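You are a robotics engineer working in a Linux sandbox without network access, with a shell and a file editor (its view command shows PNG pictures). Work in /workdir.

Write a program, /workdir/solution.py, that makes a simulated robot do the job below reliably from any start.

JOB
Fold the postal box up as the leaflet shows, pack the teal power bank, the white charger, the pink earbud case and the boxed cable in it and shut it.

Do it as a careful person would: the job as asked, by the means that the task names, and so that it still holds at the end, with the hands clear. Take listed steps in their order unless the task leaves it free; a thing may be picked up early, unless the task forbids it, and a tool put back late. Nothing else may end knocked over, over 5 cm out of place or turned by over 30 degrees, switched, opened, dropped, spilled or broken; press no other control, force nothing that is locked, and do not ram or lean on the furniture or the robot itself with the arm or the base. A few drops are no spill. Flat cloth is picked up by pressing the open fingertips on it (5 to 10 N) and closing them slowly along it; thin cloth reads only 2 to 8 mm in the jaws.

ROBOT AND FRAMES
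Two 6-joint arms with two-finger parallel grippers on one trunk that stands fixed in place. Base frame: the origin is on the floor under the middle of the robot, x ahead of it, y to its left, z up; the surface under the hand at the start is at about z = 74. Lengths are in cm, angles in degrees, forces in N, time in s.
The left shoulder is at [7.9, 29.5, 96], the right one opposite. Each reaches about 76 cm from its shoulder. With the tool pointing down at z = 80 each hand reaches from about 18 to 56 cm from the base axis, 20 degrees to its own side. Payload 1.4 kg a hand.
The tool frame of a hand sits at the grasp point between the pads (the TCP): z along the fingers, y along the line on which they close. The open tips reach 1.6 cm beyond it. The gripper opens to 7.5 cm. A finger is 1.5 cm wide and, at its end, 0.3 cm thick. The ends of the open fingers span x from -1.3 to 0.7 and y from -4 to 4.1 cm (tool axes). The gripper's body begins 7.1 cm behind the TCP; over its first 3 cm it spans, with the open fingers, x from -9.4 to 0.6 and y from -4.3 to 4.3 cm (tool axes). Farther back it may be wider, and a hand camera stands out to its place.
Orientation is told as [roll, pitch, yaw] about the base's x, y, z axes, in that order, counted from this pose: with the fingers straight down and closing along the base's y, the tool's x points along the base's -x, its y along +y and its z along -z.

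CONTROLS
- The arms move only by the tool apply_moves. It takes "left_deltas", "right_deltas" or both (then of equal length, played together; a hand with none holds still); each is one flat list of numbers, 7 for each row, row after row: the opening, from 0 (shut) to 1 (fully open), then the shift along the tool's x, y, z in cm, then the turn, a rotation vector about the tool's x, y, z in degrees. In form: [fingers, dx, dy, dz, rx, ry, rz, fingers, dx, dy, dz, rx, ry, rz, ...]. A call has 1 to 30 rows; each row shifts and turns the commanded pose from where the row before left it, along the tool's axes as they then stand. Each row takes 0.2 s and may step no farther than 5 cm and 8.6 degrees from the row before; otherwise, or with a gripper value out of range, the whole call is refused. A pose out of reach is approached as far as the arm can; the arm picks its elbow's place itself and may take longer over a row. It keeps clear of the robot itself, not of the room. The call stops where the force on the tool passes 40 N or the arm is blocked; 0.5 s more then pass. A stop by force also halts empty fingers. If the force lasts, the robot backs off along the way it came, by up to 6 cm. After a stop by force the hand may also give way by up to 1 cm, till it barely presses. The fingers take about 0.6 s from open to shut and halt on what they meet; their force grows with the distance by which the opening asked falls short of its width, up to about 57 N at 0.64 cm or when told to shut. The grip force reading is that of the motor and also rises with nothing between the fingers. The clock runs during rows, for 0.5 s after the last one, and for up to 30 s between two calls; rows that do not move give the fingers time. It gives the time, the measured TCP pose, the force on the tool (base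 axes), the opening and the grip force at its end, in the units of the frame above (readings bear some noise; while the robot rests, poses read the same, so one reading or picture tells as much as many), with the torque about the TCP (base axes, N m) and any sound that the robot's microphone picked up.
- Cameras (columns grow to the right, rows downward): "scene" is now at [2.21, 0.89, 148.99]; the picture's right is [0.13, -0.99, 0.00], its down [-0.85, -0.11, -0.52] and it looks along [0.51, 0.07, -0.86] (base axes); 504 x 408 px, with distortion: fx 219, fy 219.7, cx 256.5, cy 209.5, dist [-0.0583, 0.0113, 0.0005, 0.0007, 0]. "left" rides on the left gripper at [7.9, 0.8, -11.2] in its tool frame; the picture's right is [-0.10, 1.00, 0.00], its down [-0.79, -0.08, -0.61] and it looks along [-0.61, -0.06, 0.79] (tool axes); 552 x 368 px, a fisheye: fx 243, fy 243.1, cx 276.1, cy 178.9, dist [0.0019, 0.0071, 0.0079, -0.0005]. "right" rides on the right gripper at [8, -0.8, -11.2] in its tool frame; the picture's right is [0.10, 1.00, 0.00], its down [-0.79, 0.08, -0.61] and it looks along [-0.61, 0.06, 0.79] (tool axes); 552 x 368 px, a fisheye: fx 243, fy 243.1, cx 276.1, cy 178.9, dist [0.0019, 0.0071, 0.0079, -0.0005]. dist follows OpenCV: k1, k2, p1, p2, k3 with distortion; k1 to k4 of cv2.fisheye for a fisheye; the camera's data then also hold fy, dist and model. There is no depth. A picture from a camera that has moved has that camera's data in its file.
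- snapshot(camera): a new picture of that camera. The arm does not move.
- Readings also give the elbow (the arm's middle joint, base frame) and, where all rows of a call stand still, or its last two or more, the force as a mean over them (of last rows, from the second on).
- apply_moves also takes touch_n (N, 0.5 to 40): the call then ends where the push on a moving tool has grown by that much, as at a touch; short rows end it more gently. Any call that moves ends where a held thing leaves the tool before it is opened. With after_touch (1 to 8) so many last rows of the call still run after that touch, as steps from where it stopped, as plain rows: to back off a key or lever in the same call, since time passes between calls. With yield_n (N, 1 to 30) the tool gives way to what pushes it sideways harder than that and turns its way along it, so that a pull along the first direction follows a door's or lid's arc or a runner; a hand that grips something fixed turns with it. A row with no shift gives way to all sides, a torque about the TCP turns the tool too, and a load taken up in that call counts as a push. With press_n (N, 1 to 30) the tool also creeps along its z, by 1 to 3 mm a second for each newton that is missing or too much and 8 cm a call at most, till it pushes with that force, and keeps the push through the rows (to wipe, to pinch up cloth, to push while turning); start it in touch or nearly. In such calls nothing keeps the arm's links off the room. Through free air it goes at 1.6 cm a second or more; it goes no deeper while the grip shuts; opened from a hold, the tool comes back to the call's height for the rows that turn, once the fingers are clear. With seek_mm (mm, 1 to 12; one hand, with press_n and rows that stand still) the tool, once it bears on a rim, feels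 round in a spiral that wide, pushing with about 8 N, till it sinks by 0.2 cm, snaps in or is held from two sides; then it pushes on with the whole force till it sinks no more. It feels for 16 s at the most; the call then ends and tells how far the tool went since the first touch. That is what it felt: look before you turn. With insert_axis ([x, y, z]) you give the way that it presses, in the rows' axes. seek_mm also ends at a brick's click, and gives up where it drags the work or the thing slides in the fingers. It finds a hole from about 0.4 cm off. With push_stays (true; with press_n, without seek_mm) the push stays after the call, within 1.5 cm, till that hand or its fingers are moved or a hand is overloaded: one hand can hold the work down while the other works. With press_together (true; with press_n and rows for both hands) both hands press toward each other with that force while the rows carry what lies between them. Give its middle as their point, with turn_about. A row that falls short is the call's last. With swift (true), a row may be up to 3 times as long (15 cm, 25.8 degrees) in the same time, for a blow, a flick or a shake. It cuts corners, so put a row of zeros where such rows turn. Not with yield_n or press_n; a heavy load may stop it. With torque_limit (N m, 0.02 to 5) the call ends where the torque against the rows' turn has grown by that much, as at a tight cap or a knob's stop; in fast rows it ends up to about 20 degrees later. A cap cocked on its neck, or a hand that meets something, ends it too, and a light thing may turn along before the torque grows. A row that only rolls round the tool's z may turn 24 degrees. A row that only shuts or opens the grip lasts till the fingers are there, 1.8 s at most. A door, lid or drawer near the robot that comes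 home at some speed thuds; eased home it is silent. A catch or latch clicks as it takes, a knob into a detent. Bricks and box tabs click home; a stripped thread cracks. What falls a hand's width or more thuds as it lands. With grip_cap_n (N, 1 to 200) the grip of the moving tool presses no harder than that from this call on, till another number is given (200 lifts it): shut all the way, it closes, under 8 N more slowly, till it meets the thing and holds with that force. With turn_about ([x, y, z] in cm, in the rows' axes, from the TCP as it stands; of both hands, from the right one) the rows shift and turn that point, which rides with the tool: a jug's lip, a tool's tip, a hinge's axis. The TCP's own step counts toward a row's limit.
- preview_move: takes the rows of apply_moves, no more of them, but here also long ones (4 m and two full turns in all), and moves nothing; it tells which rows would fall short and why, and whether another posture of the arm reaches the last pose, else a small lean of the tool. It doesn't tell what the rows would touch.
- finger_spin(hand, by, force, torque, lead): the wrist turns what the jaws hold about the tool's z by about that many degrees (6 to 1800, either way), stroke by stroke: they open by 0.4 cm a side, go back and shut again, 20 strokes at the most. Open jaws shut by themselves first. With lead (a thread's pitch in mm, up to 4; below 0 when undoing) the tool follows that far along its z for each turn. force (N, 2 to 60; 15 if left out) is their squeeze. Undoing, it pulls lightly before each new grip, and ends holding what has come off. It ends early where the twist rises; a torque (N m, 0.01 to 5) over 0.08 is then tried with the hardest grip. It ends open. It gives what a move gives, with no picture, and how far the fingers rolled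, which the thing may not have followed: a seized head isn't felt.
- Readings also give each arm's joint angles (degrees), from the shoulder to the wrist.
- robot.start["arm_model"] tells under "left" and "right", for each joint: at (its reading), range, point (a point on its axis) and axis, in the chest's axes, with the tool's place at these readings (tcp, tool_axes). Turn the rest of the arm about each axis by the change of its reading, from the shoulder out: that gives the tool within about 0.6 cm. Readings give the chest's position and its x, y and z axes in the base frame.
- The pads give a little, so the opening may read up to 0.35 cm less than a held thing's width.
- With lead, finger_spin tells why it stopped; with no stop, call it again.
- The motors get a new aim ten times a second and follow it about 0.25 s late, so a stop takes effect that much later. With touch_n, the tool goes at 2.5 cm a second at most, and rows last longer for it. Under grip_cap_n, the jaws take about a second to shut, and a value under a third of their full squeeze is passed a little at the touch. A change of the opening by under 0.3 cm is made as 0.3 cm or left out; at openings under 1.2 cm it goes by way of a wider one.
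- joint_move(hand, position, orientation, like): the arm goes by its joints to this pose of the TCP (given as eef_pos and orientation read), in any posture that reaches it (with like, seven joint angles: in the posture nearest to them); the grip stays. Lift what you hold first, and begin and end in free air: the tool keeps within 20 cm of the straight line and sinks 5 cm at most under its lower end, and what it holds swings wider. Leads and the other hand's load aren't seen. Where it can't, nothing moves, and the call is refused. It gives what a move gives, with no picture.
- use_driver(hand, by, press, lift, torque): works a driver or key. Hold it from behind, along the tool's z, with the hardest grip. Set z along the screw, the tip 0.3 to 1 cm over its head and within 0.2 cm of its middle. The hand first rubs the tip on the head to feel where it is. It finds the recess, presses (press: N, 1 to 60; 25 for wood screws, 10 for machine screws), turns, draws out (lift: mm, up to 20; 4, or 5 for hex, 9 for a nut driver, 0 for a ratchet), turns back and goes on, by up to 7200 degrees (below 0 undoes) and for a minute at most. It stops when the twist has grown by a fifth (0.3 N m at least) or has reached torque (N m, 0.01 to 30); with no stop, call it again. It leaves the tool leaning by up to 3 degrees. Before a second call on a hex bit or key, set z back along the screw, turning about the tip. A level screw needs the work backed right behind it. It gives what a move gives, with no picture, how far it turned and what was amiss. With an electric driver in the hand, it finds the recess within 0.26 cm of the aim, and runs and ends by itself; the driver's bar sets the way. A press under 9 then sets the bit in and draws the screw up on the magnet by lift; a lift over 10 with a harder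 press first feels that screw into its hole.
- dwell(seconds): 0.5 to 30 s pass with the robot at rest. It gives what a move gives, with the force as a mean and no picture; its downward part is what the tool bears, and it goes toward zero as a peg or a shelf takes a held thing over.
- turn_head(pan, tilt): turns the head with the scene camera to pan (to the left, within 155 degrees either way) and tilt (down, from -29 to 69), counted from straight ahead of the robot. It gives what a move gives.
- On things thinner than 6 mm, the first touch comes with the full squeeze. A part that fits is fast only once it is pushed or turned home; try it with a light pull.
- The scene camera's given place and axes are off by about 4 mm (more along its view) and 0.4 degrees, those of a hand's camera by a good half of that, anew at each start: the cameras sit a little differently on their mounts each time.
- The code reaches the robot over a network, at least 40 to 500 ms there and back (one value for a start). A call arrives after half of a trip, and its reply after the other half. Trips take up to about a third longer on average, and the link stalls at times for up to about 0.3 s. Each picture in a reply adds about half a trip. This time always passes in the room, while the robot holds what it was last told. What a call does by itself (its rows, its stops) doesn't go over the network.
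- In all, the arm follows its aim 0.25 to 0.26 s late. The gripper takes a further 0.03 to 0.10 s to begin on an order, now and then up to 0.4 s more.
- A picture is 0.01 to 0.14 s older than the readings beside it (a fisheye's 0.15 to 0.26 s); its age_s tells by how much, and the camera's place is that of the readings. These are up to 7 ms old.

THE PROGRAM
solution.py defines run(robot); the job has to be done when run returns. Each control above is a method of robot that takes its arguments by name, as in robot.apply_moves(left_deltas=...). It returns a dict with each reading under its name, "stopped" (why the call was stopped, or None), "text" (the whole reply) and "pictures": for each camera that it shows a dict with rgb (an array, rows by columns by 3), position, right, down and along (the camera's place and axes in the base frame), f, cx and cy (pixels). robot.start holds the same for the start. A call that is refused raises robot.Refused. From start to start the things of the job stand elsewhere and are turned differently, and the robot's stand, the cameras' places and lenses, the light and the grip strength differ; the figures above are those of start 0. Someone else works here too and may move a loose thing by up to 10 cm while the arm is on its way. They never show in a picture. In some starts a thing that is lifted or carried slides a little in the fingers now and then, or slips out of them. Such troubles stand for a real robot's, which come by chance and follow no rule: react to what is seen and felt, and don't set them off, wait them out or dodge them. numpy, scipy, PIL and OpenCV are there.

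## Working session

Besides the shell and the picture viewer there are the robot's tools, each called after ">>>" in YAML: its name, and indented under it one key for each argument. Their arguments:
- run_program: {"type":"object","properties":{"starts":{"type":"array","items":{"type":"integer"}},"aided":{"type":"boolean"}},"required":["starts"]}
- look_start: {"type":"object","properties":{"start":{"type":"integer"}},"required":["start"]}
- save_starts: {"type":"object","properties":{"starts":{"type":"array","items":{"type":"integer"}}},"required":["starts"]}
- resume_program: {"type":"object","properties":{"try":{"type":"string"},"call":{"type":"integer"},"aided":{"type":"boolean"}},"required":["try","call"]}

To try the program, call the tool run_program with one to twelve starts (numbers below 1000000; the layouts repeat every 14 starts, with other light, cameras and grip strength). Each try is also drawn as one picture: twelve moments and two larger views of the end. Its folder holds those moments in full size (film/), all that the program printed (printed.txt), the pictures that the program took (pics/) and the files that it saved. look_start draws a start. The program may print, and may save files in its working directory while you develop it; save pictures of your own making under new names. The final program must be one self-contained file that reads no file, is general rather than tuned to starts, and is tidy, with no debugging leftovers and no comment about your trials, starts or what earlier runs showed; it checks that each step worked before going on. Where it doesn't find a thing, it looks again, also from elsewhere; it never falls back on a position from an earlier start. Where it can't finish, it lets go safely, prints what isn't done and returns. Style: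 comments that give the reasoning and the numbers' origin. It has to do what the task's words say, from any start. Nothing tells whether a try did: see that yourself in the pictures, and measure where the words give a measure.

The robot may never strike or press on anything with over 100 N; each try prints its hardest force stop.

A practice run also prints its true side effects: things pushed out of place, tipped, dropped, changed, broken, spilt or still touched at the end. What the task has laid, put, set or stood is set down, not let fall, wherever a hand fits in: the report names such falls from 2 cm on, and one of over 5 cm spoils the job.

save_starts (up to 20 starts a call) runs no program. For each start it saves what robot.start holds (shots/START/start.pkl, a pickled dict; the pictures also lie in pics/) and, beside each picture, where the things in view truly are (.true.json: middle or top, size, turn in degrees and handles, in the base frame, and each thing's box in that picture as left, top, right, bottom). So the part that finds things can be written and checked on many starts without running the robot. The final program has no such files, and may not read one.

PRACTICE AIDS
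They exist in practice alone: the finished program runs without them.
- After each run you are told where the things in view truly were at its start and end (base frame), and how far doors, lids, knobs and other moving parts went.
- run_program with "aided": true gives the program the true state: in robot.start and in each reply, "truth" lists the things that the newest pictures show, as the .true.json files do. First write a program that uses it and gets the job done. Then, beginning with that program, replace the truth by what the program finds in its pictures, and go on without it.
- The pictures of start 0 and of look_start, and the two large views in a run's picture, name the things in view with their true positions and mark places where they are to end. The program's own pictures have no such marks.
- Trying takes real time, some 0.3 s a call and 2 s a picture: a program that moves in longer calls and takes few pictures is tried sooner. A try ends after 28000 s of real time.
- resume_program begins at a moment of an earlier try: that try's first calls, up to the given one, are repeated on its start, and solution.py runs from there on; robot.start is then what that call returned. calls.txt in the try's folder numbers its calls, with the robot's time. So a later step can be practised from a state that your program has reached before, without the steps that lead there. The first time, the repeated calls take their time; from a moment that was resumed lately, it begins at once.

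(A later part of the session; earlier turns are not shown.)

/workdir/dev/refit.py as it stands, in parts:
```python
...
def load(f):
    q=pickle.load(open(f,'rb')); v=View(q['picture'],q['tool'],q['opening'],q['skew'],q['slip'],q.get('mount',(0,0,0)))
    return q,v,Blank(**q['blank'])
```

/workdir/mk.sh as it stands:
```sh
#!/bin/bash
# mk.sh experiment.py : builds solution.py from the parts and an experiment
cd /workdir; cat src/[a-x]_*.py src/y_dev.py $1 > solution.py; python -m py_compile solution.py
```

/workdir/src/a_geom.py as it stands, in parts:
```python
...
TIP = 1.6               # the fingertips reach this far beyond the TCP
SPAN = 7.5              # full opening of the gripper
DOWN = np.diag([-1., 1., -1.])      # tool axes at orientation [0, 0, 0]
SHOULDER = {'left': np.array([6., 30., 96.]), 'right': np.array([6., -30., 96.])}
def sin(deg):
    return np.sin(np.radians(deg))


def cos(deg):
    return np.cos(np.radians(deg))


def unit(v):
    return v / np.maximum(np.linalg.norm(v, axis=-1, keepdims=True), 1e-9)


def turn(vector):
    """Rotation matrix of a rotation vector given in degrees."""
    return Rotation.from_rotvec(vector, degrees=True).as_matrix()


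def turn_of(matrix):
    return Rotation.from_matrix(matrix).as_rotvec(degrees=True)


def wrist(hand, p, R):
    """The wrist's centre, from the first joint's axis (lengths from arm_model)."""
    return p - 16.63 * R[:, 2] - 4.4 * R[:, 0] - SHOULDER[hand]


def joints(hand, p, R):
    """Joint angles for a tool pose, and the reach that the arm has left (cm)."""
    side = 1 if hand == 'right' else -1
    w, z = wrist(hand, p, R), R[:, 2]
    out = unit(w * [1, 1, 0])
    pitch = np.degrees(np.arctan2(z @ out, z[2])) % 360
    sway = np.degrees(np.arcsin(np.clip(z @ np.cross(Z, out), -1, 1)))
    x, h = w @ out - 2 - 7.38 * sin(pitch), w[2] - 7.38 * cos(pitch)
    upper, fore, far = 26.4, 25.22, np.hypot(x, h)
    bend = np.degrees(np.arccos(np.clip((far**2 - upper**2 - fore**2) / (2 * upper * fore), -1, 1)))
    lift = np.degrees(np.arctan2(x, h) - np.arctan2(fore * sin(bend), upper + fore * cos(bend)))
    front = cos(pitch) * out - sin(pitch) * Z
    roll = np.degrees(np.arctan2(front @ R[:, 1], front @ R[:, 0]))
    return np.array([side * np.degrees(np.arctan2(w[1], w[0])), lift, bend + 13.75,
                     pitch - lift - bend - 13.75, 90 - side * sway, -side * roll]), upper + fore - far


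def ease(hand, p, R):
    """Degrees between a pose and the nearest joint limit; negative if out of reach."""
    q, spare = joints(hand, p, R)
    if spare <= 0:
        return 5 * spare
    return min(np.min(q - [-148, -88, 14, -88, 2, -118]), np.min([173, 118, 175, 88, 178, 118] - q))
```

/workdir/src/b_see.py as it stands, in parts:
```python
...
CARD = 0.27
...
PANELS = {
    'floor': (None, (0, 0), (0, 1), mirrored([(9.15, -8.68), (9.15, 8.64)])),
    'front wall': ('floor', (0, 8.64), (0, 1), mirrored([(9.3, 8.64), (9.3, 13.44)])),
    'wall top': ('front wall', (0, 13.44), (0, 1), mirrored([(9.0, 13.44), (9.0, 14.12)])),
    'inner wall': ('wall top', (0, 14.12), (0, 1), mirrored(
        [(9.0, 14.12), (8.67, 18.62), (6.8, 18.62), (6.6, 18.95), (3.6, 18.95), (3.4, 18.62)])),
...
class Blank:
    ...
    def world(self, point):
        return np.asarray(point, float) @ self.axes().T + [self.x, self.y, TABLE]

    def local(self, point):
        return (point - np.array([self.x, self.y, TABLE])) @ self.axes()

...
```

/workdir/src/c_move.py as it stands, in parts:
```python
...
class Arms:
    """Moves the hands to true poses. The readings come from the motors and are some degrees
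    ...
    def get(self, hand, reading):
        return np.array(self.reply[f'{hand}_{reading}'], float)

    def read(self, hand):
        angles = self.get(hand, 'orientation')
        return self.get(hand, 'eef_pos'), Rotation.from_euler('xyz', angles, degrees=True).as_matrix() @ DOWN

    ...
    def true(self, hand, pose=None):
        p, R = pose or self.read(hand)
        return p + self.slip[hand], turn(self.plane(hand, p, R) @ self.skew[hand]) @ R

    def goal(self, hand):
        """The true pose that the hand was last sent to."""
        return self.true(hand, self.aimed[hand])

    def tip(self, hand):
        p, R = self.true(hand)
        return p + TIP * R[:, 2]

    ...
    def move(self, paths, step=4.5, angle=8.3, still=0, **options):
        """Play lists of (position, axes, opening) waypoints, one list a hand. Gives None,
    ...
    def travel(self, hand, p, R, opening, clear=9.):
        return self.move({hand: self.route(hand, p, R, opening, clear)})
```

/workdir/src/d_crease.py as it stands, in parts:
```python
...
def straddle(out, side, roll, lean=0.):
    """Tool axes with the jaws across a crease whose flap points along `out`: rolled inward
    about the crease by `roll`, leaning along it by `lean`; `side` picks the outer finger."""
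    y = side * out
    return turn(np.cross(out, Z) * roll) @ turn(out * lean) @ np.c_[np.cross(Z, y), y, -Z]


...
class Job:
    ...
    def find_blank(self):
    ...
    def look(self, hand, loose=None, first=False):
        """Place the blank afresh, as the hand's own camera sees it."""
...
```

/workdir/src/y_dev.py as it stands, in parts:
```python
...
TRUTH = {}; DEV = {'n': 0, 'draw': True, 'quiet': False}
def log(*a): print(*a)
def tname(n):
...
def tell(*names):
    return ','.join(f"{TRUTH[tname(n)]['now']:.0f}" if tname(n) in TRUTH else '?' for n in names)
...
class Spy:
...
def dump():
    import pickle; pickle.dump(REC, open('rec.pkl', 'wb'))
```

```bash
cd /workdir; for r in 009 011 012; do echo == $r; awk '/^def run/,0' runs/${r}_start0/solution.py | cut -c1-220 | head -32; cut -c1-200 runs/${r}_start0/printed.txt | head -24; done
```

```text
== 009
def run(robot):
    b=Bot(robot); b.box()
    RL=rot([1,0,0],-35)@rpy2R([0,0,-90])
    RR=rot([0,1,0],-8)@rpy2R([0,0,90])
    b.move(left=(*b.W([0,0,8],RL),0),right=(*b.W([-15,-3,8],RR),1))
    b.move(left=b.W([0,0,1.5],RL),right=b.W([-10,-3,1.5],RR),tag='clash')
    b.sync('left'); b.sync('right'); b.move(left=b.W([2,5,5],RL),right=b.W([-15,-3,5],RR))
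    b.move(left=b.W([2,5,1.5],RL))
    b.move(left=b.W([2,5,-0.2],RL),step=0.3)
    off=np.array([0,3.75,1.6])
    for lean,dz in [(8,-0.1)]:
        RR=rot([0,1,0],-lean)@rpy2R([0,0,90])
        b.move(right=b.W([-14.0,-3,1.2],RR,off))
        b.move(right=b.W([-14.0,-3,-1],RR,off),step=0.15,touch_n=3)
        z=b.tip('right',off)[2]+dz
        b.angles('down','right')
        for u in [-13.3,-13.0,-12.6,-12.2]:
            b.move(right=b.W([u,-3,z],RR,off),step=0.2); print('in',u,round(z,2),b.tip('right',off).round(2),b.rd['right_ft_force'])
        b.angles('pushed','right')
        for a in [3,6,10,15,20,30]:
            t=np.radians(a)
            b.move(right=b.W([-8.7-3.5*np.cos(t),-3,z+4.85*np.sin(t)],RR,off),step=0.2); print('arc',a,b.tip('right',off).round(2),b.rd['right_ft_force'],b.truth['right side']['now'])
            if a in(6,15): b.angles('pushed','right')
        b.angles('pushed','right')
        b.move(right=b.W([-16,-3,2],RR,off),step=1)
        b.angles('off','right')
   TEXT 
clash t=4.8 | l cmd [-0.  -0.   1.5] tip [0.13 0.05 3.83] F [0.2, -1.6, 0.8] w 0.0 | r cmd [-10.   -3.    1.5] tip [-11.01  -3.17   3.23] F [-0.5, -0.8, 1.2] w 7.51  left hand out of reach, approached
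 t=12.2 | r cmd [-10.34  -2.89   0.71] tip [-10.34  -2.89   0.71] F [-0.1, -0.3, 1.7] w 7.51 stopped in row 9 (right hand): touch
    down box [42.1, -13.0, 74.1] 176.0 tilt 0 {}
in -13.3 0.07 [-13.59  -2.95   0.16] [-1.8, 0.7, 1.8]
in -13.0 0.07 [-13.49  -2.97   0.14] [-2.3, -0.9, 1.3]
in -12.6 0.07 [-13.46  -2.99   0.16] [-3.0, 0.1, 3.3]
in -12.2 0.07 [-13.35  -3.01   0.14] [-2.8, 0.1, 3.4]
    pushed box [42.2, -13.0, 74.1] 176.0 tilt 0 {}
arc 3 [-13.05  -3.12   0.24] [-0.7, -0.1, -0.6] 0.1
arc 6 [-12.65  -2.92   0.51] [-0.2, 0.9, -0.7] 0.1
    pushed box [42.7, -13.1, 74.2] 176.0 tilt 0 {}
arc 10 [-12.35  -2.77   0.78] [0.3, 0.1, 0.4] 0.1
arc 15 [-12.25  -2.69   1.2 ] [0.0, 0.1, -0.9] 0.1
    pushed box [42.7, -13.1, 74.1] 176.0 tilt 0 {}
arc 20 [-12.17  -2.84   1.5 ] [0.7, 0.9, -1.0] 0.1
arc 30 [-11.93  -2.83   2.26] [0.8, 0.9, -0.9] 0.1
    pushed box [42.7, -13.1, 74.1] 176.0 tilt 0 {}
    off box [42.7, -13.1, 74.1] 176.0 tilt 0 {}
== 011
def run(robot):
    b=Bot(robot); b.box()
    RL=rot([1,0,0],-35)@rpy2R([0,0,-90])
    RR=rot([0,1,0],-8)@rpy2R([0,0,90])
    b.move(left=(*b.W([2,5,8],RL),0),right=(*b.W([-15,-3,8],RR),1))
    b.move(left=b.W([2,5,1.5],RL))
    b.move(left=b.W([2,5,-1.2],RL),step=0.3,tag='plain')
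    off=np.array([0,3.75,1.6])
    b.angles('','right')
    for lean,deep,dz in [(8,2.2,-0.1),(0,2.2,-0.1),(16,2.0,0.0),(25,1.6,0.05),(8,3.2,-0.1)]:
        b.box()
        RR=rot([0,1,0],-lean)@rpy2R([0,0,90])
        g=1 if lean>3 else 0.0
        off=np.array([0,3.75*g,1.6])
        b.move(right=(*b.W([-14.0,-3,1.2],RR,off),g))
        b.move(right=b.W([-14.0,-3,-1],RR,off),step=0.15,touch_n=3)
        z=b.tip('right',off)[2]+dz
        b.move(right=b.W([-13.5+deep,-3,z],RR,off),step=0.2); print('LEAN',lean,deep,round(z,2),b.tip('right',off).round(2),b.rd['right_ft_force'])
        out=[]
        for h in [0.2,0.4,0.6,0.8,1.1,1.5]:
            b.move(right=b.W([-13.5+deep,-3,z+h],RR,off),step=0.1); t=b.tip('right',off); F=b.rd['right_ft_force']
            out.append(f"u{t[0]:.2f} z{t[2]:.2f} F{F[0]:.0f},{F[2]:.0f} a{b.truth['right side']['now']}")
        print('   ',' | '.join(out))
        b.move(right=b.W([-16,-3,z+1.5],RR,off),step=1)
        b.angles('off')
        b.move(right=[b.W([-16,-3,4],RR,off),b.W([-12.5,-3,4],RR,off),b.W([-12.5,-3,0.1],RR,off),b.W([-12.5,-3,2],RR,off)],step=1)
plain t=7.4 | l cmd [ 2.   5.  -1.2] tip [1.93 5.   0.52] F [-1.7, 9.8, 26.1] w 0.0 
     box [42.1, -12.9, 74.1] 176.0 tilt 0 {}
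LEAN 8 2.2 0.08 [-12.57  -3.28   0.18] [-2.8, -0.4, -0.9]
    u-12.54 z0.21 F-2,-0 a0.1 | u-12.51 z0.33 F-2,-1 a1.4 | u-11.94 z0.59 F-1,0 a0.8 | u-11.63 z0.81 F-0,-1 a0.8 | u-11.61 z1.02 F1,-1 a0.8 | u-11.64 z1.40 F-0,0 a0.8
    off box [43.1, -13.2, 74.1] 177.0 tilt 0 {'R side': 0.8}
LEAN 0 2.2 -0.03 [-13.41  -2.98   0.11] [-7.1, 2.6, 7.8]
    u-13.41 z0.13 F-4,7 a0.1 | u-11.82 z0.17 F-0,-0 a-0.0 | u-11.62 z0.41 F-1,-0 a-0.0 | u-11.52 z0.55 F0,-0 a-0.0 | u-11.48 z0.82 F1,-1 a-0.0 | u-11.47 z1.29 F2,-0 a-0.0
    off box [45.1, -13.3, 74.1] 178.0 tilt 0 {}
LEAN 16 2.0 0.0 [-13.59  -2.9   -0.01] [-7.8, 2.4, 11.4]
    u-13.58 z0.04 F-6,8 a-0.0 | u-12.26 z0.27 F-0,0 a-0.0 | u-11.93 z0.41 F1,0 a-0.0 | u-11.65 z0.64 F0,-1 a-0.0 | u-11.52 z1.04 F0,-1 a-0.0 | u-11.51 z1.44 F-1,-1 a-0.0
    off box [46.1, -13.7, 74.2] -178.0 tilt 0 {}
LEAN 25 1.6 -0.15 [-13.93  -3.15  -0.28] [-15.5, 4.4, 30.2]
    u-13.92 z-0.25 F-13,25 a-0.0 | u-13.92 z-0.22 F-12,19 a-0.0 | u-13.92 z-0.15 F-7,7 a-0.0 | u-12.32 z0.33 F-0,-1 a-0.0 | u-11.90 z0.72 F-1,0 a-0.0 | u-11.94 z1.17 F1,-1 a-0.0
    off box [46.4, -13.6, 74.2] -177.0 tilt 0 {}
LEAN 8 3.2 -0.04 [-13.57  -3.11   0.09] [-3.3, -0.5, 2.7]
    u-13.21 z0.11 F-2,0 a-0.0 | u-13.00 z0.18 F-1,-1 a-0.0 | u-12.87 z0.47 F1,-0 a0.0 | u-12.60 z0.63 F-0,-1 a0.0 | u-12.53 z0.92 F-0,-0 a0.0 | u-12.56 z1.26 F1,-2 a0.0
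    off box [47.2, -13.4, 74.2] -177.0 tilt 0 {}
== 012
def run(robot):
    b=Bot(robot); b.box()
    RL=rot([1,0,0],-35)@rpy2R([0,0,-90])
    RR=rot([0,1,0],-8)@rpy2R([0,0,90])
    b.move(left=(*b.W([2,5,8],RL),0),right=(*b.W([-15,-3,8],RR),1))
    b.move(left=b.W([2,5,1.5],RL))
    b.move(left=b.W([2,5,0.2],RL),step=0.3)
    b.move(left=b.cmd['left'],still=10,press_n=25,push_stays=True,tag='press')
    off=np.array([0,3.75,1.6])
    b.angles('','right')
    for lean,deep,dz in [(8,2.2,-0.1),(0,2.2,-0.1),(16,2.0,0.0),(25,1.6,0.05),(8,3.2,-0.1)]:
        b.box()
        RR=rot([0,1,0],-lean)@rpy2R([0,0,90])
        g=1 if lean>3 else 0.0
        off=np.array([0,3.75*g,1.6])
        b.move(right=(*b.W([-14.0,-3,1.2],RR,off),g))
        b.move(right=b.W([-14.0,-3,-1],RR,off),step=0.15,touch_n=3)
        z=b.tip('right',off)[2]+dz
        b.move(right=b.W([-13.5+deep,-3,z],RR,off),step=0.2); print('LEAN',lean,deep,round(z,2),b.tip('right',off).round(2),b.rd['right_ft_force'],b.rd['left_ft_force'])
        out=[]
        for h in [0.2,0.4,0.6,0.8,1.1,1.5]:
            b.move(right=b.W([-13.5+deep,-3,z+h],RR,off),step=0.1); t=b.tip('right',off); F=b.rd['right_ft_force']
            out.append(f"u{t[0]:.2f} z{t[2]:.2f} F{F[0]:.0f},{F[2]:.0f} a{b.truth['right side']['now']}")
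        print('   ',' | '.join(out))
        b.move(right=b.W([-16,-3,z+1.5],RR,off),step=1)
        b.angles('off')
        b.move(right=[b.W([-16,-3,4],RR,off),b.W([-12.5,-3,4],RR,off),b.W([-12.5,-3,0.1],RR,off),b.W([-12.5,-3,2],RR,off)],step=1)
press t=9.4 | l cmd [2.  5.  0.2] tip [2.24 4.24 0.55] F [-2.1, 9.4, 24.6] w 0.0 
     box [42.3, -13.6, 74.1] 176.0 tilt 0 {}
LEAN 8 2.2 0.04 [-13.03  -3.44   0.17] [-3.9, 1.5, 3.8] [-1.5, 9.8, 22.6]
    u-13.03 z0.20 F-4,1 a0.0 | u-12.93 z0.33 F-2,0 a1.4 | u-12.88 z0.47 F-3,-1 a2.4 | u-11.72 z0.74 F-1,-2 a1.2 | u-11.56 z0.97 F1,-0 a1.2 | u-11.44 z1.32 F-0,-0 a1.2
    off box [42.8, -14.3, 74.1] 177.0 tilt 0 {'R side': 1.2}
LEAN 0 2.2 -0.06 [-13.59  -3.     0.1 ] [-6.0, 2.9, 8.4] [-2.2, 8.9, 24.1]
    u-13.57 z0.12 F-5,5 a-0.0 | u-13.32 z0.20 F-5,-1 a0.3 | u-13.20 z0.39 F-3,-2 a2.5 | u-13.20 z0.49 F-3,-3 a4.0 | u-11.80 z0.86 F0,-1 a0.7 | u-11.58 z1.15 F-0,1 a0.7
    off box [43.3, -14.8, 74.1] 178.0 tilt 0 {'R side': 0.7}
LEAN 16 2.0 -0.04 [-13.98  -2.96  -0.01] [-9.6, 3.2, 17.7] [-1.7, 9.4, 22.6]
    u-13.97 z0.02 F-6,9 a0.0 | u-13.38 z0.13 F-2,-0 a0.0 | u-13.16 z0.24 F-2,2 a-0.0 | u-11.91 z0.60 F0,-1 a0.0 | u-11.52 z0.98 F0,-1 a0.0 | u-11.59 z1.45 F1,-1 a0.0
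    off box [43.5, -15.2, 74.1] 178.0 tilt 0 {}
LEAN 25 1.6 -0.08 [-14.01  -3.06  -0.23] [-16.1, 5.7, 33.7] [-2.1, 7.8, 23.3]
    u-13.99 z-0.17 F-12,23 a0.0 | u-13.98 z-0.15 F-9,16 a0.0 | u-13.27 z0.07 F-3,2 a-0.0 | u-12.37 z0.45 F0,-1 a0.0 | u-11.94 z0.85 F0,0 a0.0 | u-11.97 z1.28 F0,0 a0.0
    off box [43.5, -15.3, 74.1] 178.0 tilt 0 {}
LEAN 8 3.2 -0.03 [-13.09  -3.53   0.16] [-7.7, -0.6, 3.3] [-1.3, 8.6, 25.4]
    u-12.99 z0.21 F-6,-1 a0.1 | u-12.95 z0.28 F-4,-1 a0.8 | u-12.93 z0.53 F-4,-2 a3.9 | u-12.83 z0.76 F-5,-3 a6.2 | u-10.83 z1.02 F0,-1 a0.3 | u-10.60 z1.28 F0,-2 a0.3
    off box [44.1, -15.9, 74.1] -180.0 tilt 0 {}
```

```bash
cd /workdir; cat > dev/stiff.py <<'EOF'
import pickle,sys,numpy as np
exec(open('/workdir/src/a_geom.py').read())
np.set_printoptions(suppress=True,linewidth=200,precision=2)
rec=sum((pickle.load(open(f,'rb')) for f in sys.argv[1:]),[])
def jac(h,p,R):
    # dq/dpose (rad per cm, rad per rad)
    q0=joints(h,p,R)[0]; G=np.zeros((6,6))
    for i in range(3):
        d=np.eye(3)[i]
        G[:,i]=np.radians(joints(h,p+0.01*d,R)[0]-q0)/0.01
        G[:,3+i]=(joints(h,p,turn(0.05*d)@R)[0]-q0)/0.05
    return np.linalg.inv(G)
D=[];T=[]
for h,a,r,q,F,M in rec:
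    dq=joints(h,*r)[0]-joints(h,*a)[0]
    J=jac(h,*r); tau=J.T@np.r_[F/100,M]
    D.append(dq);T.append(tau)
D=np.array(D);T=np.array(T)
print(len(D))
for j in range(6):
    A=np.c_[T[:,j],np.ones(len(T))]; c=np.linalg.lstsq(A,D[:,j],rcond=None)[0]
    print(j+1,'deg/Nm',c.round(2),'kp',round(57.3/c[0],1),'res',np.std(D[:,j]-A@c).round(2),'range tau',T[:,j].min().round(2),T[:,j].max().round(2))
EOF
python dev/stiff.py runs/035_start0/rec.pkl
```

```text
71
1 deg/Nm [0.16 0.09] kp 351.5 res 0.16 range tau -2.45 1.85
2 deg/Nm [ 0.13 -0.04] kp 439.7 res 0.32 range tau -10.16 0.96
3 deg/Nm [0.18 0.1 ] kp 322.1 res 0.35 range tau -5.46 1.03
4 deg/Nm [ 1.9  -0.07] kp 30.1 res 0.61 range tau -0.57 1.26
5 deg/Nm [2.   0.24] kp 28.7 res 0.46 range tau -0.46 0.69
6 deg/Nm [1.87 0.1 ] kp 30.7 res 0.29 range tau -0.21 0.23
```

```bash
cd /workdir; python - <<'EOF'
s=open('src/a_geom.py').read()
old=s[s.index('def joints('):s.index('def ease(')]
new='''def joints(hand, p, R):
    """Joint angles for a tool pose, the reach that the arm has left (cm), and each joint's
    line as a point and an axis."""
    side = 1 if hand == 'right' else -1
    w, z = wrist(hand, p, R), R[:, 2]
    out = unit(w * [1, 1, 0])
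    across = np.cross(Z, out)
    pitch = np.degrees(np.arctan2(z @ out, z[2])) % 360
    sway = np.degrees(np.arcsin(np.clip(z @ across, -1, 1)))
    x, h = w @ out - 2 - 7.38 * sin(pitch), w[2] - 7.38 * cos(pitch)
    upper, fore, far = 26.4, 25.22, np.hypot(x, h)
    bend = np.degrees(np.arccos(np.clip((far**2 - upper**2 - fore**2) / (2 * upper * fore), -1, 1)))
    lift = np.degrees(np.arctan2(x, h) - np.arctan2(fore * sin(bend), upper + fore * cos(bend)))
    front = cos(pitch) * out - sin(pitch) * Z
    roll = np.degrees(np.arctan2(front @ R[:, 1], front @ R[:, 0]))
    angles = [side * np.degrees(np.arctan2(w[1], w[0])), lift, bend + 13.75,
              pitch - lift - bend - 13.75, 90 - side * sway, -side * roll]
    points = [0 * Z, 2 * out, (2 + upper * sin(lift)) * out + upper * cos(lift) * Z, (2 + x) * out + h * Z, w, w]
    return np.array(angles), upper + fore - far, (SHOULDER[hand] + points, np.array([Z, across, across, across, front, z]))


def pushing(hand, p, R, point, force):
    """The pose to ask for so that the soft arm stays at (p, R) while its `point` exerts `force`."""
    points, axes = joints(hand, p, R)[2]
    torques = np.sum(axes * np.cross(point - points, force), axis=1) / 100
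    # degrees per N m, from the lag of the readings behind the command under load
    spins = axes * (torques * [0.16, 0.14, 0.17, 1.9, 1.9, 1.9])[:, None]
    return p + np.radians(np.cross(spins, p - points).sum(axis=0)), turn(spins.sum(axis=0)) @ R


'''
s=s.replace(old,new).replace('q, spare = joints(hand, p, R)','q, spare, _ = joints(hand, p, R)')
open('src/a_geom.py','w').write(s)
EOF
cat > tmp/e.py <<'EOF'
def hold(job, hand, spot, R, force=25):
    a = job.arms; R = job.blank.axes() @ R
    at = lambda z: (job.blank.world([*spot, CARD + z]) - TIP * R[:, 2], R, 0)
    a.travel(hand, *at(1.5))
    a.move({hand: [at(-1.5)]}, step=0.3, touch_n=5)
    a.move({hand: [(*a.goal(hand), 0)]}, still=8, press_n=force, insert_axis=[float(x) for x in a.goal(hand)[1].T @ -Z], push_stays=True)
    a.aimed[hand] = a.read(hand)
    log('hold', job.blank.local(a.tip(hand)).round(2), a.get(hand, 'ft_force'))

def trial(job, name, crease, L, along, kind, lean, S, hs, down=4, hand='right', side=1):
    a = job.arms; out = np.array([*PANELS[name][2], 0.]); axis = np.cross(out, Z)
    if kind == 'pad': R0, w, off = straddle(out, side, -lean), SPAN, np.array([0, side * SPAN / 2, TIP])
    if kind == 'back': R0, w, off = straddle(out, side, -lean), 0, np.array([0, -side * 0.28, TIP])
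    if kind == 'edge': R0, w, off = turn(axis * -lean) @ np.c_[-out, np.cross(Z, out) * 1, -Z], 0, np.array([0.6, 0, TIP])
    def at(o, z, F=0 * Z, w=w):
        B = job.blank; R = B.axes() @ R0; pt = B.world(np.array([*crease, z]) + axis * along + out * o)
        return (*pushing(hand, pt - R @ off, R, pt, B.axes() @ F), w)
    a.move({hand: [at(L + 1, 4, w=SPAN)]}) ; job.look(hand)
    a.move({hand: [at(L + 1, 1)]}, still=1)
    a.move({hand: [at(L + 0.6, 0.1)]}, step=0.3)
    z = 0.1
    for _ in range(8):
        f = a.get(hand, 'ft_force')[2]
        if f > down: break
        z -= 0.15; a.move({hand: [at(L + 0.6, z)]})
    z0 = z + f / 30
    path = [at(L, z0, -out * S * k - Z * down) for k in (0.3, 0.7, 1, 1)]
    a.move({hand: path}); F1 = a.get(hand, 'ft_force'); t1 = job.blank.local(a.true(hand)[0] + a.true(hand)[1] @ off)
    a.move({hand: [at(np.sqrt(L * L - h * h), z0 + h, -out * S + Z * 1) for h in hs]})
    job.robot.snapshot(camera=hand); t2 = job.blank.local(a.true(hand)[0] + a.true(hand)[1] @ off)
    log(kind, lean, S, hs, f'z0 {z0:.2f}', F1.round(), t1[[0, 2]].round(2), '->', tell(name), a.get(hand, 'ft_force').round(), t2[[0, 2]].round(2), TRUTH['postal box']['centre'][:2])
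    a.move({hand: [at(L + 1.5, z0 + hs[-1]), at(L + 1.5, 3)]})

def run(robot):
    job = Job(Spy(robot)); job.find_blank(); job.look('right', first=True); job.look('left', first=True); DEV.update(quiet=True)
    job.arms.travel('right', job.blank.world([-12, -3, 6]), job.blank.axes() @ straddle(-X, 1, 0), SPAN)
    for kind, lean, S, hs in [('pad', 4, 8, (0.4, 1.0)), ('pad', 4, 12, (0.4, 1.0)), ('pad', 8, 10, (0.4, 1.0)), ('pad', 4, 10, (1.0,)), ('back', 12, 10, (0.4, 1.0)), ('back', 0, 10, (0.4, 1.0)), ('edge', 0, 10, (0.4, 1.0)), ('edge', 8, 10, (0.4, 1.0))]:
        if kind == 'pad' and S == 8: hold(job, 'left', (6, -2), turn(X * -35) @ DOWN)
        trial(job, 'near side', (-9.15, 0), 4.85, 2, kind, lean, S, hs)
    dump()
EOF
./mk.sh tmp/e.py
```

```text
(no output)
```

>>> run_program:
  starts: [0]
  aided: true

```text
start 0: the program ran to its end; ended at 121 s after 145 calls; force stops 0; side effects: none; picture: runs/036_start0/film.png
truly, at the start (base frame, cm): postal box middle [42.1, -12.9, 74.1], turned 176.0 degrees; teal power bank middle [62.7, 11.8, 75.7], turned 148.0 degrees; postal box inside top [42.0, -13.1, 74.3], turned 176.0 degrees; white charger middle [55.9, 16.0, 75.7], turned 148.0 degrees; pink earbud case middle [49.6, 20.0, 75.7], turned 148.0 degrees; boxed cable middle [42.8, 24.2, 75.6], turned 148.0 degrees; postal box right side middle [30.5, -12.1, 74.1], turned to 0.0 degrees (shut 90.0, open 0.0); postal box right front ear middle [31.3, -0.9, 74.1], turned to -0.0 degrees (shut 90.0, open 0.0); postal box front wall middle [42.8, -1.8, 74.1], turned to -0.0 degrees (shut 90.0, open 0.0); postal box wall top middle [43.0, 0.9, 74.1], turned to -0.0 degrees (shut 90.0, open 0.0); postal box inner wall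 middle [43.2, 3.6, 74.1], turned to 0.0 degrees (shut 90.0, open 0.0); postal box right back ear middle [29.8, -23.1, 74.1], turned to 0.0 degrees (shut 90.0, open 0.0); postal box back wall middle [41.3, -23.9, 74.1], turned to -0.0 degrees (shut 90.0, open 0.0); work tray middle [52.9, 18.4, 74.3], turned 148.0 degrees; postal box left side middle [53.6, -13.7, 74.1], turned to 0.0 degrees (shut 90.0, open 0.0); postal box left front ear middle [54.4, -2.5, 74.1], turned to -0.0 degrees (shut 90.0, open 0.0)
truly, at the end (base frame, cm): postal box middle [42.1, -12.9, 74.1], turned 176.0 degrees; teal power bank middle [62.7, 11.8, 75.7], turned 148.0 degrees; postal box inside top [42.0, -13.1, 74.3], turned 176.0 degrees; white charger middle [55.9, 16.0, 75.7], turned 148.0 degrees; pink earbud case middle [49.6, 20.0, 75.7], turned 148.0 degrees; boxed cable middle [42.8, 24.2, 75.6], turned 148.0 degrees; postal box right side middle [30.5, -12.1, 74.1], turned to 0.0 degrees (shut 90.0, open 0.0); postal box right back ear middle [29.8, -23.1, 74.1], turned to 0.0 degrees (shut 90.0, open 0.0); postal box front wall middle [42.8, -1.8, 74.1], turned to -0.0 degrees (shut 90.0, open 0.0); postal box wall top middle [43.0, 0.9, 74.1], turned to -0.0 degrees (shut 90.0, open 0.0); postal box left front ear middle [54.4, -2.5, 74.1], turned to -0.0 degrees (shut 90.0, open 0.0); postal box left side middle [53.6, -13.7, 74.1], turned to 0.0 degrees (shut 90.0, open 0.0); postal box inner wall middle [43.2, 3.6, 74.1], turned to 0.0 degrees (shut 90.0, open 0.0); postal box right front ear middle [31.3, -0.9, 74.1], turned to -0.0 degrees (shut 90.0, open 0.0); postal box back wall middle [41.3, -23.9, 74.1], turned to -0.0 degrees (shut 90.0, open 0.0); postal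 box right lid wing middle [30.0, -34.0, 74.1], turned to 0.0 degrees (shut 90.0, open 0.0)
truly, parts that move: postal box right side turns from 90 (shut) to 0 (open) degrees: 0 at the start, 0 to 0 on the way, 0 at the end; postal box right front ear turns from 90 (shut) to 0 (open) degrees: -0 at the start, -0 to -0 on the way, -0 at the end; postal box front wall turns from 90 (shut) to 0 (open) degrees: -0 at the start, -0 to -0 on the way, -0 at the end; postal box wall top turns from 90 (shut) to 0 (open) degrees: -0 at the start, -0 to -0 on the way, -0 at the end; postal box inner wall turns from 90 (shut) to 0 (open) degrees: 0 at the start, 0 to 0 on the way, 0 at the end; postal box right back ear turns from 90 (shut) to 0 (open) degrees: 0 at the start, 0 to 0 on the way, 0 at the end; postal box back wall turns from 90 (shut) to 0 (open) degrees: -0 at the start, -0 to -0 on the way, -0 at the end; postal box left side turns from 90 (shut) to 0 (open) degrees: 0 at the start, 0 to 0 on the way, 0 at the end
rm would meet the other arm; short by 0.7 cm and 8.0 degrees)
edge 0 10 (0.4, 1.0) z0 -1.11 [-1.  0. -0.] [-11.88   4.42] -> 0 [-0. -1.  0.] [-11.88   4.42] [42.1, -12.9]
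   STOP right hand out of reach, approached as far as the arm can: row 1 (row 1: the arm would meet the other arm; short by 0.7 cm and 8.0 degrees)
   STOP right hand out of reach, approached as far as the arm can: row 1 (row 1: the arm would meet the other arm; short by 0.6 cm and 8.0 degrees)
   STOP right hand out of reach, approached as far as the arm can: row 1 (row 1: the arm would meet the other arm; short by 0.6 cm and 8.0 degrees)
   STOP right hand out of reach, approached as far as the arm can: row 1 (row 1: the arm would meet the other arm; short by 0.3 cm and 4.0 degrees)
   STOP right hand out of reach, approached as far as the arm can: row 1 (row 1: the arm would meet the other arm; short by 0.7 cm and 8.0 degrees)
   STOP right hand out of reach, approached as far as the arm can: row 1 (row 1: the arm would meet the other arm; short by 0.7 cm and 8.0 degrees)
   STOP right hand out of reach, approached as far as the arm can: row 1 (row 1: the arm would meet the other arm; short by 0.7 cm and 8.0 degrees)
   STOP right hand out of reach, approached as far as the arm can: row 1 (row 1: the arm would meet the other arm; short by 0.7 cm and 8.0 degrees)
   STOP right hand out of reach, approached as far as the arm can: row 1 (row 1: the arm would meet the other arm; short by 0.7 cm and 8.0 degrees)
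   STOP right hand out of reach, approached as far as the arm can: row 1 (row 1: the arm would meet the other arm; short by 0.7 cm and 8.0 degrees)
   STOP right hand out of reach, approached as far as the arm can: row 1 (row 1: the arm would meet the other arm; short by 0.7 cm and 8.0 degrees)
   STOP right hand out of reach, approached as far as the arm can: row 1 (row 1: the arm would meet the other arm; short by 0.8 cm and 8.0 degrees)
   STOP right hand out of reach, approached as far as the arm can: row 1 (row 1: the arm would meet the other arm; short by 0.7 cm and 8.0 degrees)
   STOP right hand out of reach, approached as far as the arm can: row 1 (row 1: the arm would meet the other arm; short by 0.7 cm and 8.0 degrees)
edge 8 10 (0.4, 1.0) z0 -1.08 [ 0. -0.  0.] [-11.87   4.4 ] -> 0 [ 0. -0. -0.] [-11.87   4.4 ] [42.1, -12.9]
   STOP right hand out of reach, approached as far as the arm can: row 1 (row 1: the arm would meet the other arm; short by 0.7 cm and 8.0 degrees)
```

```bash
cd /workdir; head -8 runs/036_start0/printed.txt | cut -c1-200; ls runs/036_start0/film; python - <<'EOF'
from PIL import Image
import glob
f=sorted(glob.glob('/workdir/runs/036_start0/film/*'))
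im=Image.open(f[5]); print(im.size); im.save('/workdir/tmp/o.png')
EOF
sed -i 's/^def log(\*a): print(\*a)/LAST = [None]\ndef log(*a):\n    if a[0] == "   STOP" and LAST[0] == a[1][:60]: return\n    LAST[0] = a[1][:60] if a[0] == "   STOP" else None\n    print(*a)/' src/y_dev.py
```

```text
  v1 s 0.88 at 41.7,-12.8,-4 err[-0.4  0.1 -0.1]
  v2 r 0.98 at 42.5,-13.7,-4 err[ 0.4 -0.8 -0. ] [ 2.3 -4.2 -2.5] [-0.2  0.2  0.1]
  v3 l 0.94 at 42.5,-13.1,-4 err[ 0.4 -0.2 -0. ] [-0.4 -0.1 -1.8] [ 0.  -0.1  0.2]
   STOP left hand out of reach, approached as far as the arm can: row 9 (row 9: the arm would meet the other arm; short by 3.7 cm and 3.0 degrees)
   STOP left hand out of reach, approached as far as the arm can: row 3 (row 3: the arm would meet the other arm; short by 0.3 cm and 0.0 degrees)
   STOP left hand out of reach, approached as far as the arm can: row 1 (row 1: the arm would meet the robot's body; short by 0.0 cm and 0.0 degrees)
hold [ 2.66  5.11 10.88] [1.8 0.1 0.5]
   STOP right hand out of reach, approached as far as the arm can: row 1 (row 1: the arm would meet the other arm; short by 2.5 cm and 2.0 degrees)
00_0s.png
01_7s.png
02_18s.png
03_29s.png
04_39s.png
05_50s.png
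06_67s.png
07_78s.png
08_89s.png
09_101s.png
10_112s.png
11_121s.png
(640, 400)
```

View /workdir/tmp/o.png

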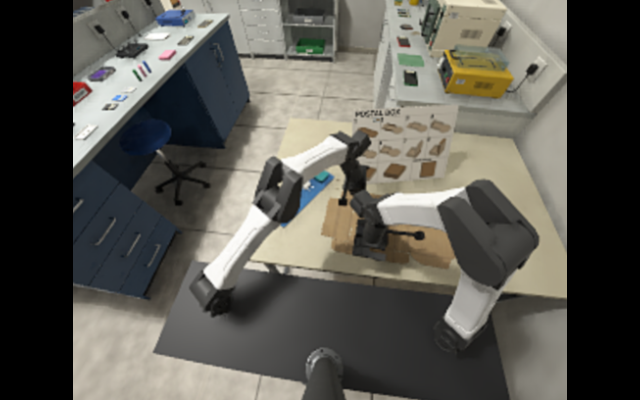

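```bash
cd /workdir; cat > tmp/e.py <<'EOF'
def run(robot):
    import pickle, re
    a = Arms(robot); rng = np.random.default_rng(1); out = []
    a.move({'left': [(np.array([36., 26, 92]), DOWN, SPAN)], 'right': [(np.array([36., -26, 92]), DOWN, SPAN)]})
    while len(out) < 500:
        P = {}
        c = np.array([rng.uniform(30, 46), rng.uniform(-14, 6), 82.]); az = rng.uniform(10, 170); d = np.array([cos(az), sin(az), rng.uniform(-0.2, 0.2)])
        for h, s in (('left', 1), ('right', -1)):
            la = rng.uniform(0, 360); lean = turn(np.array([cos(la), sin(la), 0]) * rng.uniform(0, 25)) @ turn(X * -s * rng.uniform(0, 40))
            R = lean @ turn(Z * (rng.uniform(-110, 110) - s * 35)) @ DOWN
            P[h] = [(c + s * d * k * 0.5, R) for k in range(30, 1, -1)]
        if min(ease(h, *q) for h in P for q in P[h][::4]) < 6: continue
        rows = {}
        for h in P:
            p, R = a.aimed[h]; rows[h + '_deltas'] = []
            for q, S in P[h]:
                rows[h + '_deltas'] += [1., *map(float, R.T @ (q - p)), *map(float, turn_of(R.T @ S))]; p, R = q, S
        try: t = robot.preview_move(**rows)['text']
        except robot.Refused as e: t = 'refused ' + str(e)
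        out.append((P, t))
        if len(out) < 4: print(t[:500])
    pickle.dump(out, open('pv.pkl', 'wb'))
EOF
./mk.sh tmp/e.py
```

```text
(no output)
```

>>> run_program:
  starts: [0]

```text
start 0: the program ran to its end; ended at 62 s after 501 calls; force stops 0; side effects: none; picture: runs/037_start0/film.png
truly, at the start (base frame, cm): postal box middle [42.1, -12.9, 74.1], turned 176.0 degrees; teal power bank middle [62.7, 11.8, 75.7], turned 148.0 degrees; postal box inside top [42.0, -13.1, 74.3], turned 176.0 degrees; white charger middle [55.9, 16.0, 75.7], turned 148.0 degrees; pink earbud case middle [49.6, 20.0, 75.7], turned 148.0 degrees; boxed cable middle [42.8, 24.2, 75.6], turned 148.0 degrees; postal box right side middle [30.5, -12.1, 74.1], turned to 0.0 degrees (shut 90.0, open 0.0); postal box right front ear middle [31.3, -0.9, 74.1], turned to -0.0 degrees (shut 90.0, open 0.0); postal box front wall middle [42.8, -1.8, 74.1], turned to -0.0 degrees (shut 90.0, open 0.0); postal box wall top middle [43.0, 0.9, 74.1], turned to -0.0 degrees (shut 90.0, open 0.0); postal box inner wall middle [43.2, 3.6, 74.1], turned to 0.0 degrees (shut 90.0, open 0.0); postal box right back ear middle [29.8, -23.1, 74.1], turned to 0.0 degrees (shut 90.0, open 0.0); postal box back wall middle [41.3, -23.9, 74.1], turned to -0.0 degrees (shut 90.0, open 0.0); work tray middle [52.9, 18.4, 74.3], turned 148.0 degrees; postal box left side middle [53.6, -13.7, 74.1], turned to 0.0 degrees (shut 90.0, open 0.0); postal box left front ear middle [54.4, -2.5, 74.1], turned to -0.0 degrees (shut 90.0, open 0.0)
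truly, at the end (base frame, cm): postal box middle [42.1, -12.9, 74.1], turned 176.0 degrees; teal power bank middle [62.7, 11.8, 75.7], turned 148.0 degrees; postal box inside top [42.0, -13.1, 74.3], turned 176.0 degrees; white charger middle [55.9, 16.0, 75.7], turned 148.0 degrees; pink earbud case middle [49.6, 20.0, 75.7], turned 148.0 degrees; boxed cable middle [42.8, 24.2, 75.6], turned 148.0 degrees; postal box back wall middle [41.3, -23.9, 74.1], turned to -0.0 degrees (shut 90.0, open 0.0); postal box right back ear middle [29.8, -23.1, 74.1], turned to 0.0 degrees (shut 90.0, open 0.0); postal box lid middle [40.5, -34.5, 74.1], turned to 0.0 degrees (shut 90.0, open 0.0); postal box right lid wing middle [30.0, -34.0, 74.1], turned to 0.0 degrees (shut 90.0, open 0.0); postal box right side middle [30.5, -12.1, 74.1], turned to 0.0 degrees (shut 90.0, open 0.0); postal box left back ear middle [52.8, -24.7, 74.1], turned to 0.0 degrees (shut 90.0, open 0.0); postal box left lid wing middle [51.0, -35.5, 74.1], turned to 0.0 degrees (shut 90.0, open 0.0); work tray middle [52.9, 18.4, 74.3], turned 148.0 degrees; postal box lid flap middle [39.8, -44.5, 74.1], turned to 0.0 degrees (shut 90.0, open 0.0); postal box left side middle [53.6, -13.7, 74.1], turned to 0.0 degrees (shut 90.0, open 0.0)
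truly, parts that move: postal box right side turns from 90 (shut) to 0 (open) degrees: 0 at the start, 0 to 0 on the way, 0 at the end; postal box right front ear turns from 90 (shut) to 0 (open) degrees: -0 at the start, -0 to -0 on the way, -0 at the end; postal box front wall turns from 90 (shut) to 0 (open) degrees: -0 at the start, -0 to -0 on the way, -0 at the end; postal box wall top turns from 90 (shut) to 0 (open) degrees: -0 at the start, -0 to -0 on the way, -0 at the end; postal box inner wall turns from 90 (shut) to 0 (open) degrees: 0 at the start, 0 to 0 on the way, 0 at the end; postal box right back ear turns from 90 (shut) to 0 (open) degrees: 0 at the start, 0 to 0 on the way, 0 at the end; postal box back wall turns from 90 (shut) to 0 (open) degrees: -0 at the start, -0 to -0 on the way, -0 at the end; postal box left side turns from 90 (shut) to 0 (open) degrees: 0 at the start, 0 to 0 on the way, 0 at the end
every row is in reach
every row is in reach
every row is in reach
```

```bash
cd /workdir; python - <<'EOF'
import pickle,collections,re
d=pickle.load(open('runs/037_start0/pv.pkl','rb'))
c=collections.Counter(re.sub(r'[\d.]+','#',t)[:150] for _,t in d)
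for k,v in c.most_common(6): print(v,k)
print([t for _,t in d if 'other arm' in t][:2])
EOF
```

```text
365 every row is in reach
57 left hand would fall short: row # (row #: the arm would meet the other arm; short by # cm and # degrees; another posture of the arm reaches the last p
21 right hand would fall short: row # (row #: the arm would meet the other arm; short by # cm and # degrees; another posture of the arm reaches the last 
6 right hand would fall short: row #, #, # (row #: the arm would meet the robot's body; short by # cm and # degrees; another posture of the arm reaches 
5 left hand would fall short: row #, #, #, # (row #: the arm would meet the robot's body; short by # cm and # degrees; another posture of the arm reache
5 left hand would fall short: row #, #, #, #, #, # (row #: the arm would meet the robot's body; short by # cm and # degrees; another posture of the arm 
['right hand would fall short: row 20 (row 20: the arm would meet the other arm; short by 0.5 cm and 0.0 degrees; another posture of the arm reaches the last pose)', 'right hand would fall short: row 21 (row 21: the arm would meet the other arm; short by 0.5 cm and 0.0 degrees; another posture of the arm reaches the last pose)']
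```

```bash
cd /workdir; cat > tmp/e.py <<'EOF'
def run(robot):
    import pickle, re
    a = Arms(robot); rng = np.random.default_rng(2); out = []
    park = {'left': np.array([30., 36, 94]), 'right': np.array([30., -36, 94])}
    def orient(s):
        la = rng.uniform(0, 360); lean = turn(np.array([cos(la), sin(la), 0]) * rng.uniform(0, 25)) @ turn(X * -s * rng.uniform(0, 35))
        return lean @ turn(Z * (rng.uniform(-110, 110) - s * 35)) @ DOWN
    for n in range(50):
        h, o, s = ('left', 'right', 1) if n % 2 else ('right', 'left', -1)
        a.move({k: [(park[k], DOWN, SPAN)] for k in park})
        while True:
            c = np.array([rng.uniform(28, 44), rng.uniform(-8, 2) * s, 88.]); Ro = orient(-s)
            if ease(o, c, Ro) > 8: break
        if a.move({o: [(c, Ro, 0 if n % 4 < 2 else SPAN)]}): continue
        k = 0
        while k < 20:
            az = rng.uniform(0, 180); d = np.array([cos(az), s * sin(az), rng.uniform(-0.2, 0.2)]); R = orient(s)
            P = [(c + d * j, R) for j in range(30, 0, -1)]
            P = [q for q in P if ease(h, *q) > 5]
            if len(P) < 15: continue
            p, R = a.aimed[h]; rows = []
            for q, S in P:
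                rows += [1., *map(float, R.T @ (q - p)), *map(float, turn_of(R.T @ S))]; p, R = q, S
            try: t = robot.preview_move(**{h + '_deltas': rows})['text']
            except robot.Refused as e: t = 'refused ' + str(e)
            out.append((h, P, a.read(o), a.opening[o], t)); k += 1
    pickle.dump(out, open('pv.pkl', 'wb'))
EOF
./mk.sh tmp/e.py
```

```text
(no output)
```

>>> run_program:
  starts: [0]
  aided: true

```text
start 0: the program ran to its end; ended at 379 s after 1100 calls; force stops 0; side effects: none; picture: runs/038_start0/film.png
truly, at the start (base frame, cm): postal box middle [42.1, -12.9, 74.1], turned 176.0 degrees; teal power bank middle [62.7, 11.8, 75.7], turned 148.0 degrees; postal box inside top [42.0, -13.1, 74.3], turned 176.0 degrees; white charger middle [55.9, 16.0, 75.7], turned 148.0 degrees; pink earbud case middle [49.6, 20.0, 75.7], turned 148.0 degrees; boxed cable middle [42.8, 24.2, 75.6], turned 148.0 degrees; postal box right side middle [30.5, -12.1, 74.1], turned to 0.0 degrees (shut 90.0, open 0.0); postal box right front ear middle [31.3, -0.9, 74.1], turned to -0.0 degrees (shut 90.0, open 0.0); postal box front wall middle [42.8, -1.8, 74.1], turned to -0.0 degrees (shut 90.0, open 0.0); postal box wall top middle [43.0, 0.9, 74.1], turned to -0.0 degrees (shut 90.0, open 0.0); postal box inner wall middle [43.2, 3.6, 74.1], turned to 0.0 degrees (shut 90.0, open 0.0); postal box right back ear middle [29.8, -23.1, 74.1], turned to 0.0 degrees (shut 90.0, open 0.0); postal box back wall middle [41.3, -23.9, 74.1], turned to -0.0 degrees (shut 90.0, open 0.0); work tray middle [52.9, 18.4, 74.3], turned 148.0 degrees; postal box left side middle [53.6, -13.7, 74.1], turned to 0.0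 degrees (shut 90.0, open 0.0); postal box left front ear middle [54.4, -2.5, 74.1], turned to -0.0 degrees (shut 90.0, open 0.0)
truly, at the end (base frame, cm): postal box middle [42.1, -12.9, 74.1], turned 176.0 degrees; teal power bank middle [62.7, 11.8, 75.7], turned 148.0 degrees; postal box inside top [42.0, -13.1, 74.3], turned 176.0 degrees; white charger middle [55.9, 16.0, 75.7], turned 148.0 degrees; pink earbud case middle [49.6, 20.0, 75.7], turned 148.0 degrees; boxed cable middle [42.8, 24.2, 75.6], turned 148.0 degrees; postal box right front ear middle [31.3, -0.9, 74.1], turned to -0.0 degrees (shut 90.0, open 0.0); postal box wall top middle [43.0, 0.9, 74.1], turned to -0.0 degrees (shut 90.0, open 0.0); postal box front wall middle [42.8, -1.8, 74.1], turned to -0.0 degrees (shut 90.0, open 0.0); postal box inner wall middle [43.2, 3.6, 74.1], turned to 0.0 degrees (shut 90.0, open 0.0); postal box right side middle [30.5, -12.1, 74.1], turned to 0.0 degrees (shut 90.0, open 0.0); postal box left front ear middle [54.4, -2.5, 74.1], turned to -0.0 degrees (shut 90.0, open 0.0); postal box left side middle [53.6, -13.7, 74.1], turned to 0.0 degrees (shut 90.0, open 0.0); postal box right back ear middle [29.8, -23.1, 74.1], turned to 0.0 degrees (shut 90.0, open 0.0); work tray middle [52.9, 18.4, 74.3], turned 148.0 degrees; postal box back wall middle [41.3, -23.9, 74.1], turned to -0.0 degrees (shut 90.0, open 0.0)
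truly, parts that move: postal box right side turns from 90 (shut) to 0 (open) degrees: 0 at the start, 0 to 0 on the way, 0 at the end; postal box right front ear turns from 90 (shut) to 0 (open) degrees: -0 at the start, -0 to -0 on the way, -0 at the end; postal box front wall turns from 90 (shut) to 0 (open) degrees: -0 at the start, -0 to -0 on the way, -0 at the end; postal box wall top turns from 90 (shut) to 0 (open) degrees: -0 at the start, -0 to -0 on the way, -0 at the end; postal box inner wall turns from 90 (shut) to 0 (open) degrees: 0 at the start, 0 to 0 on the way, 0 at the end; postal box right back ear turns from 90 (shut) to 0 (open) degrees: 0 at the start, 0 to 0 on the way, 0 at the end; postal box back wall turns from 90 (shut) to 0 (open) degrees: -0 at the start, -0 to -0 on the way, -0 at the end; postal box left side turns from 90 (shut) to 0 (open) degrees: 0 at the start, 0 to 0 on the way, 0 at the end
```

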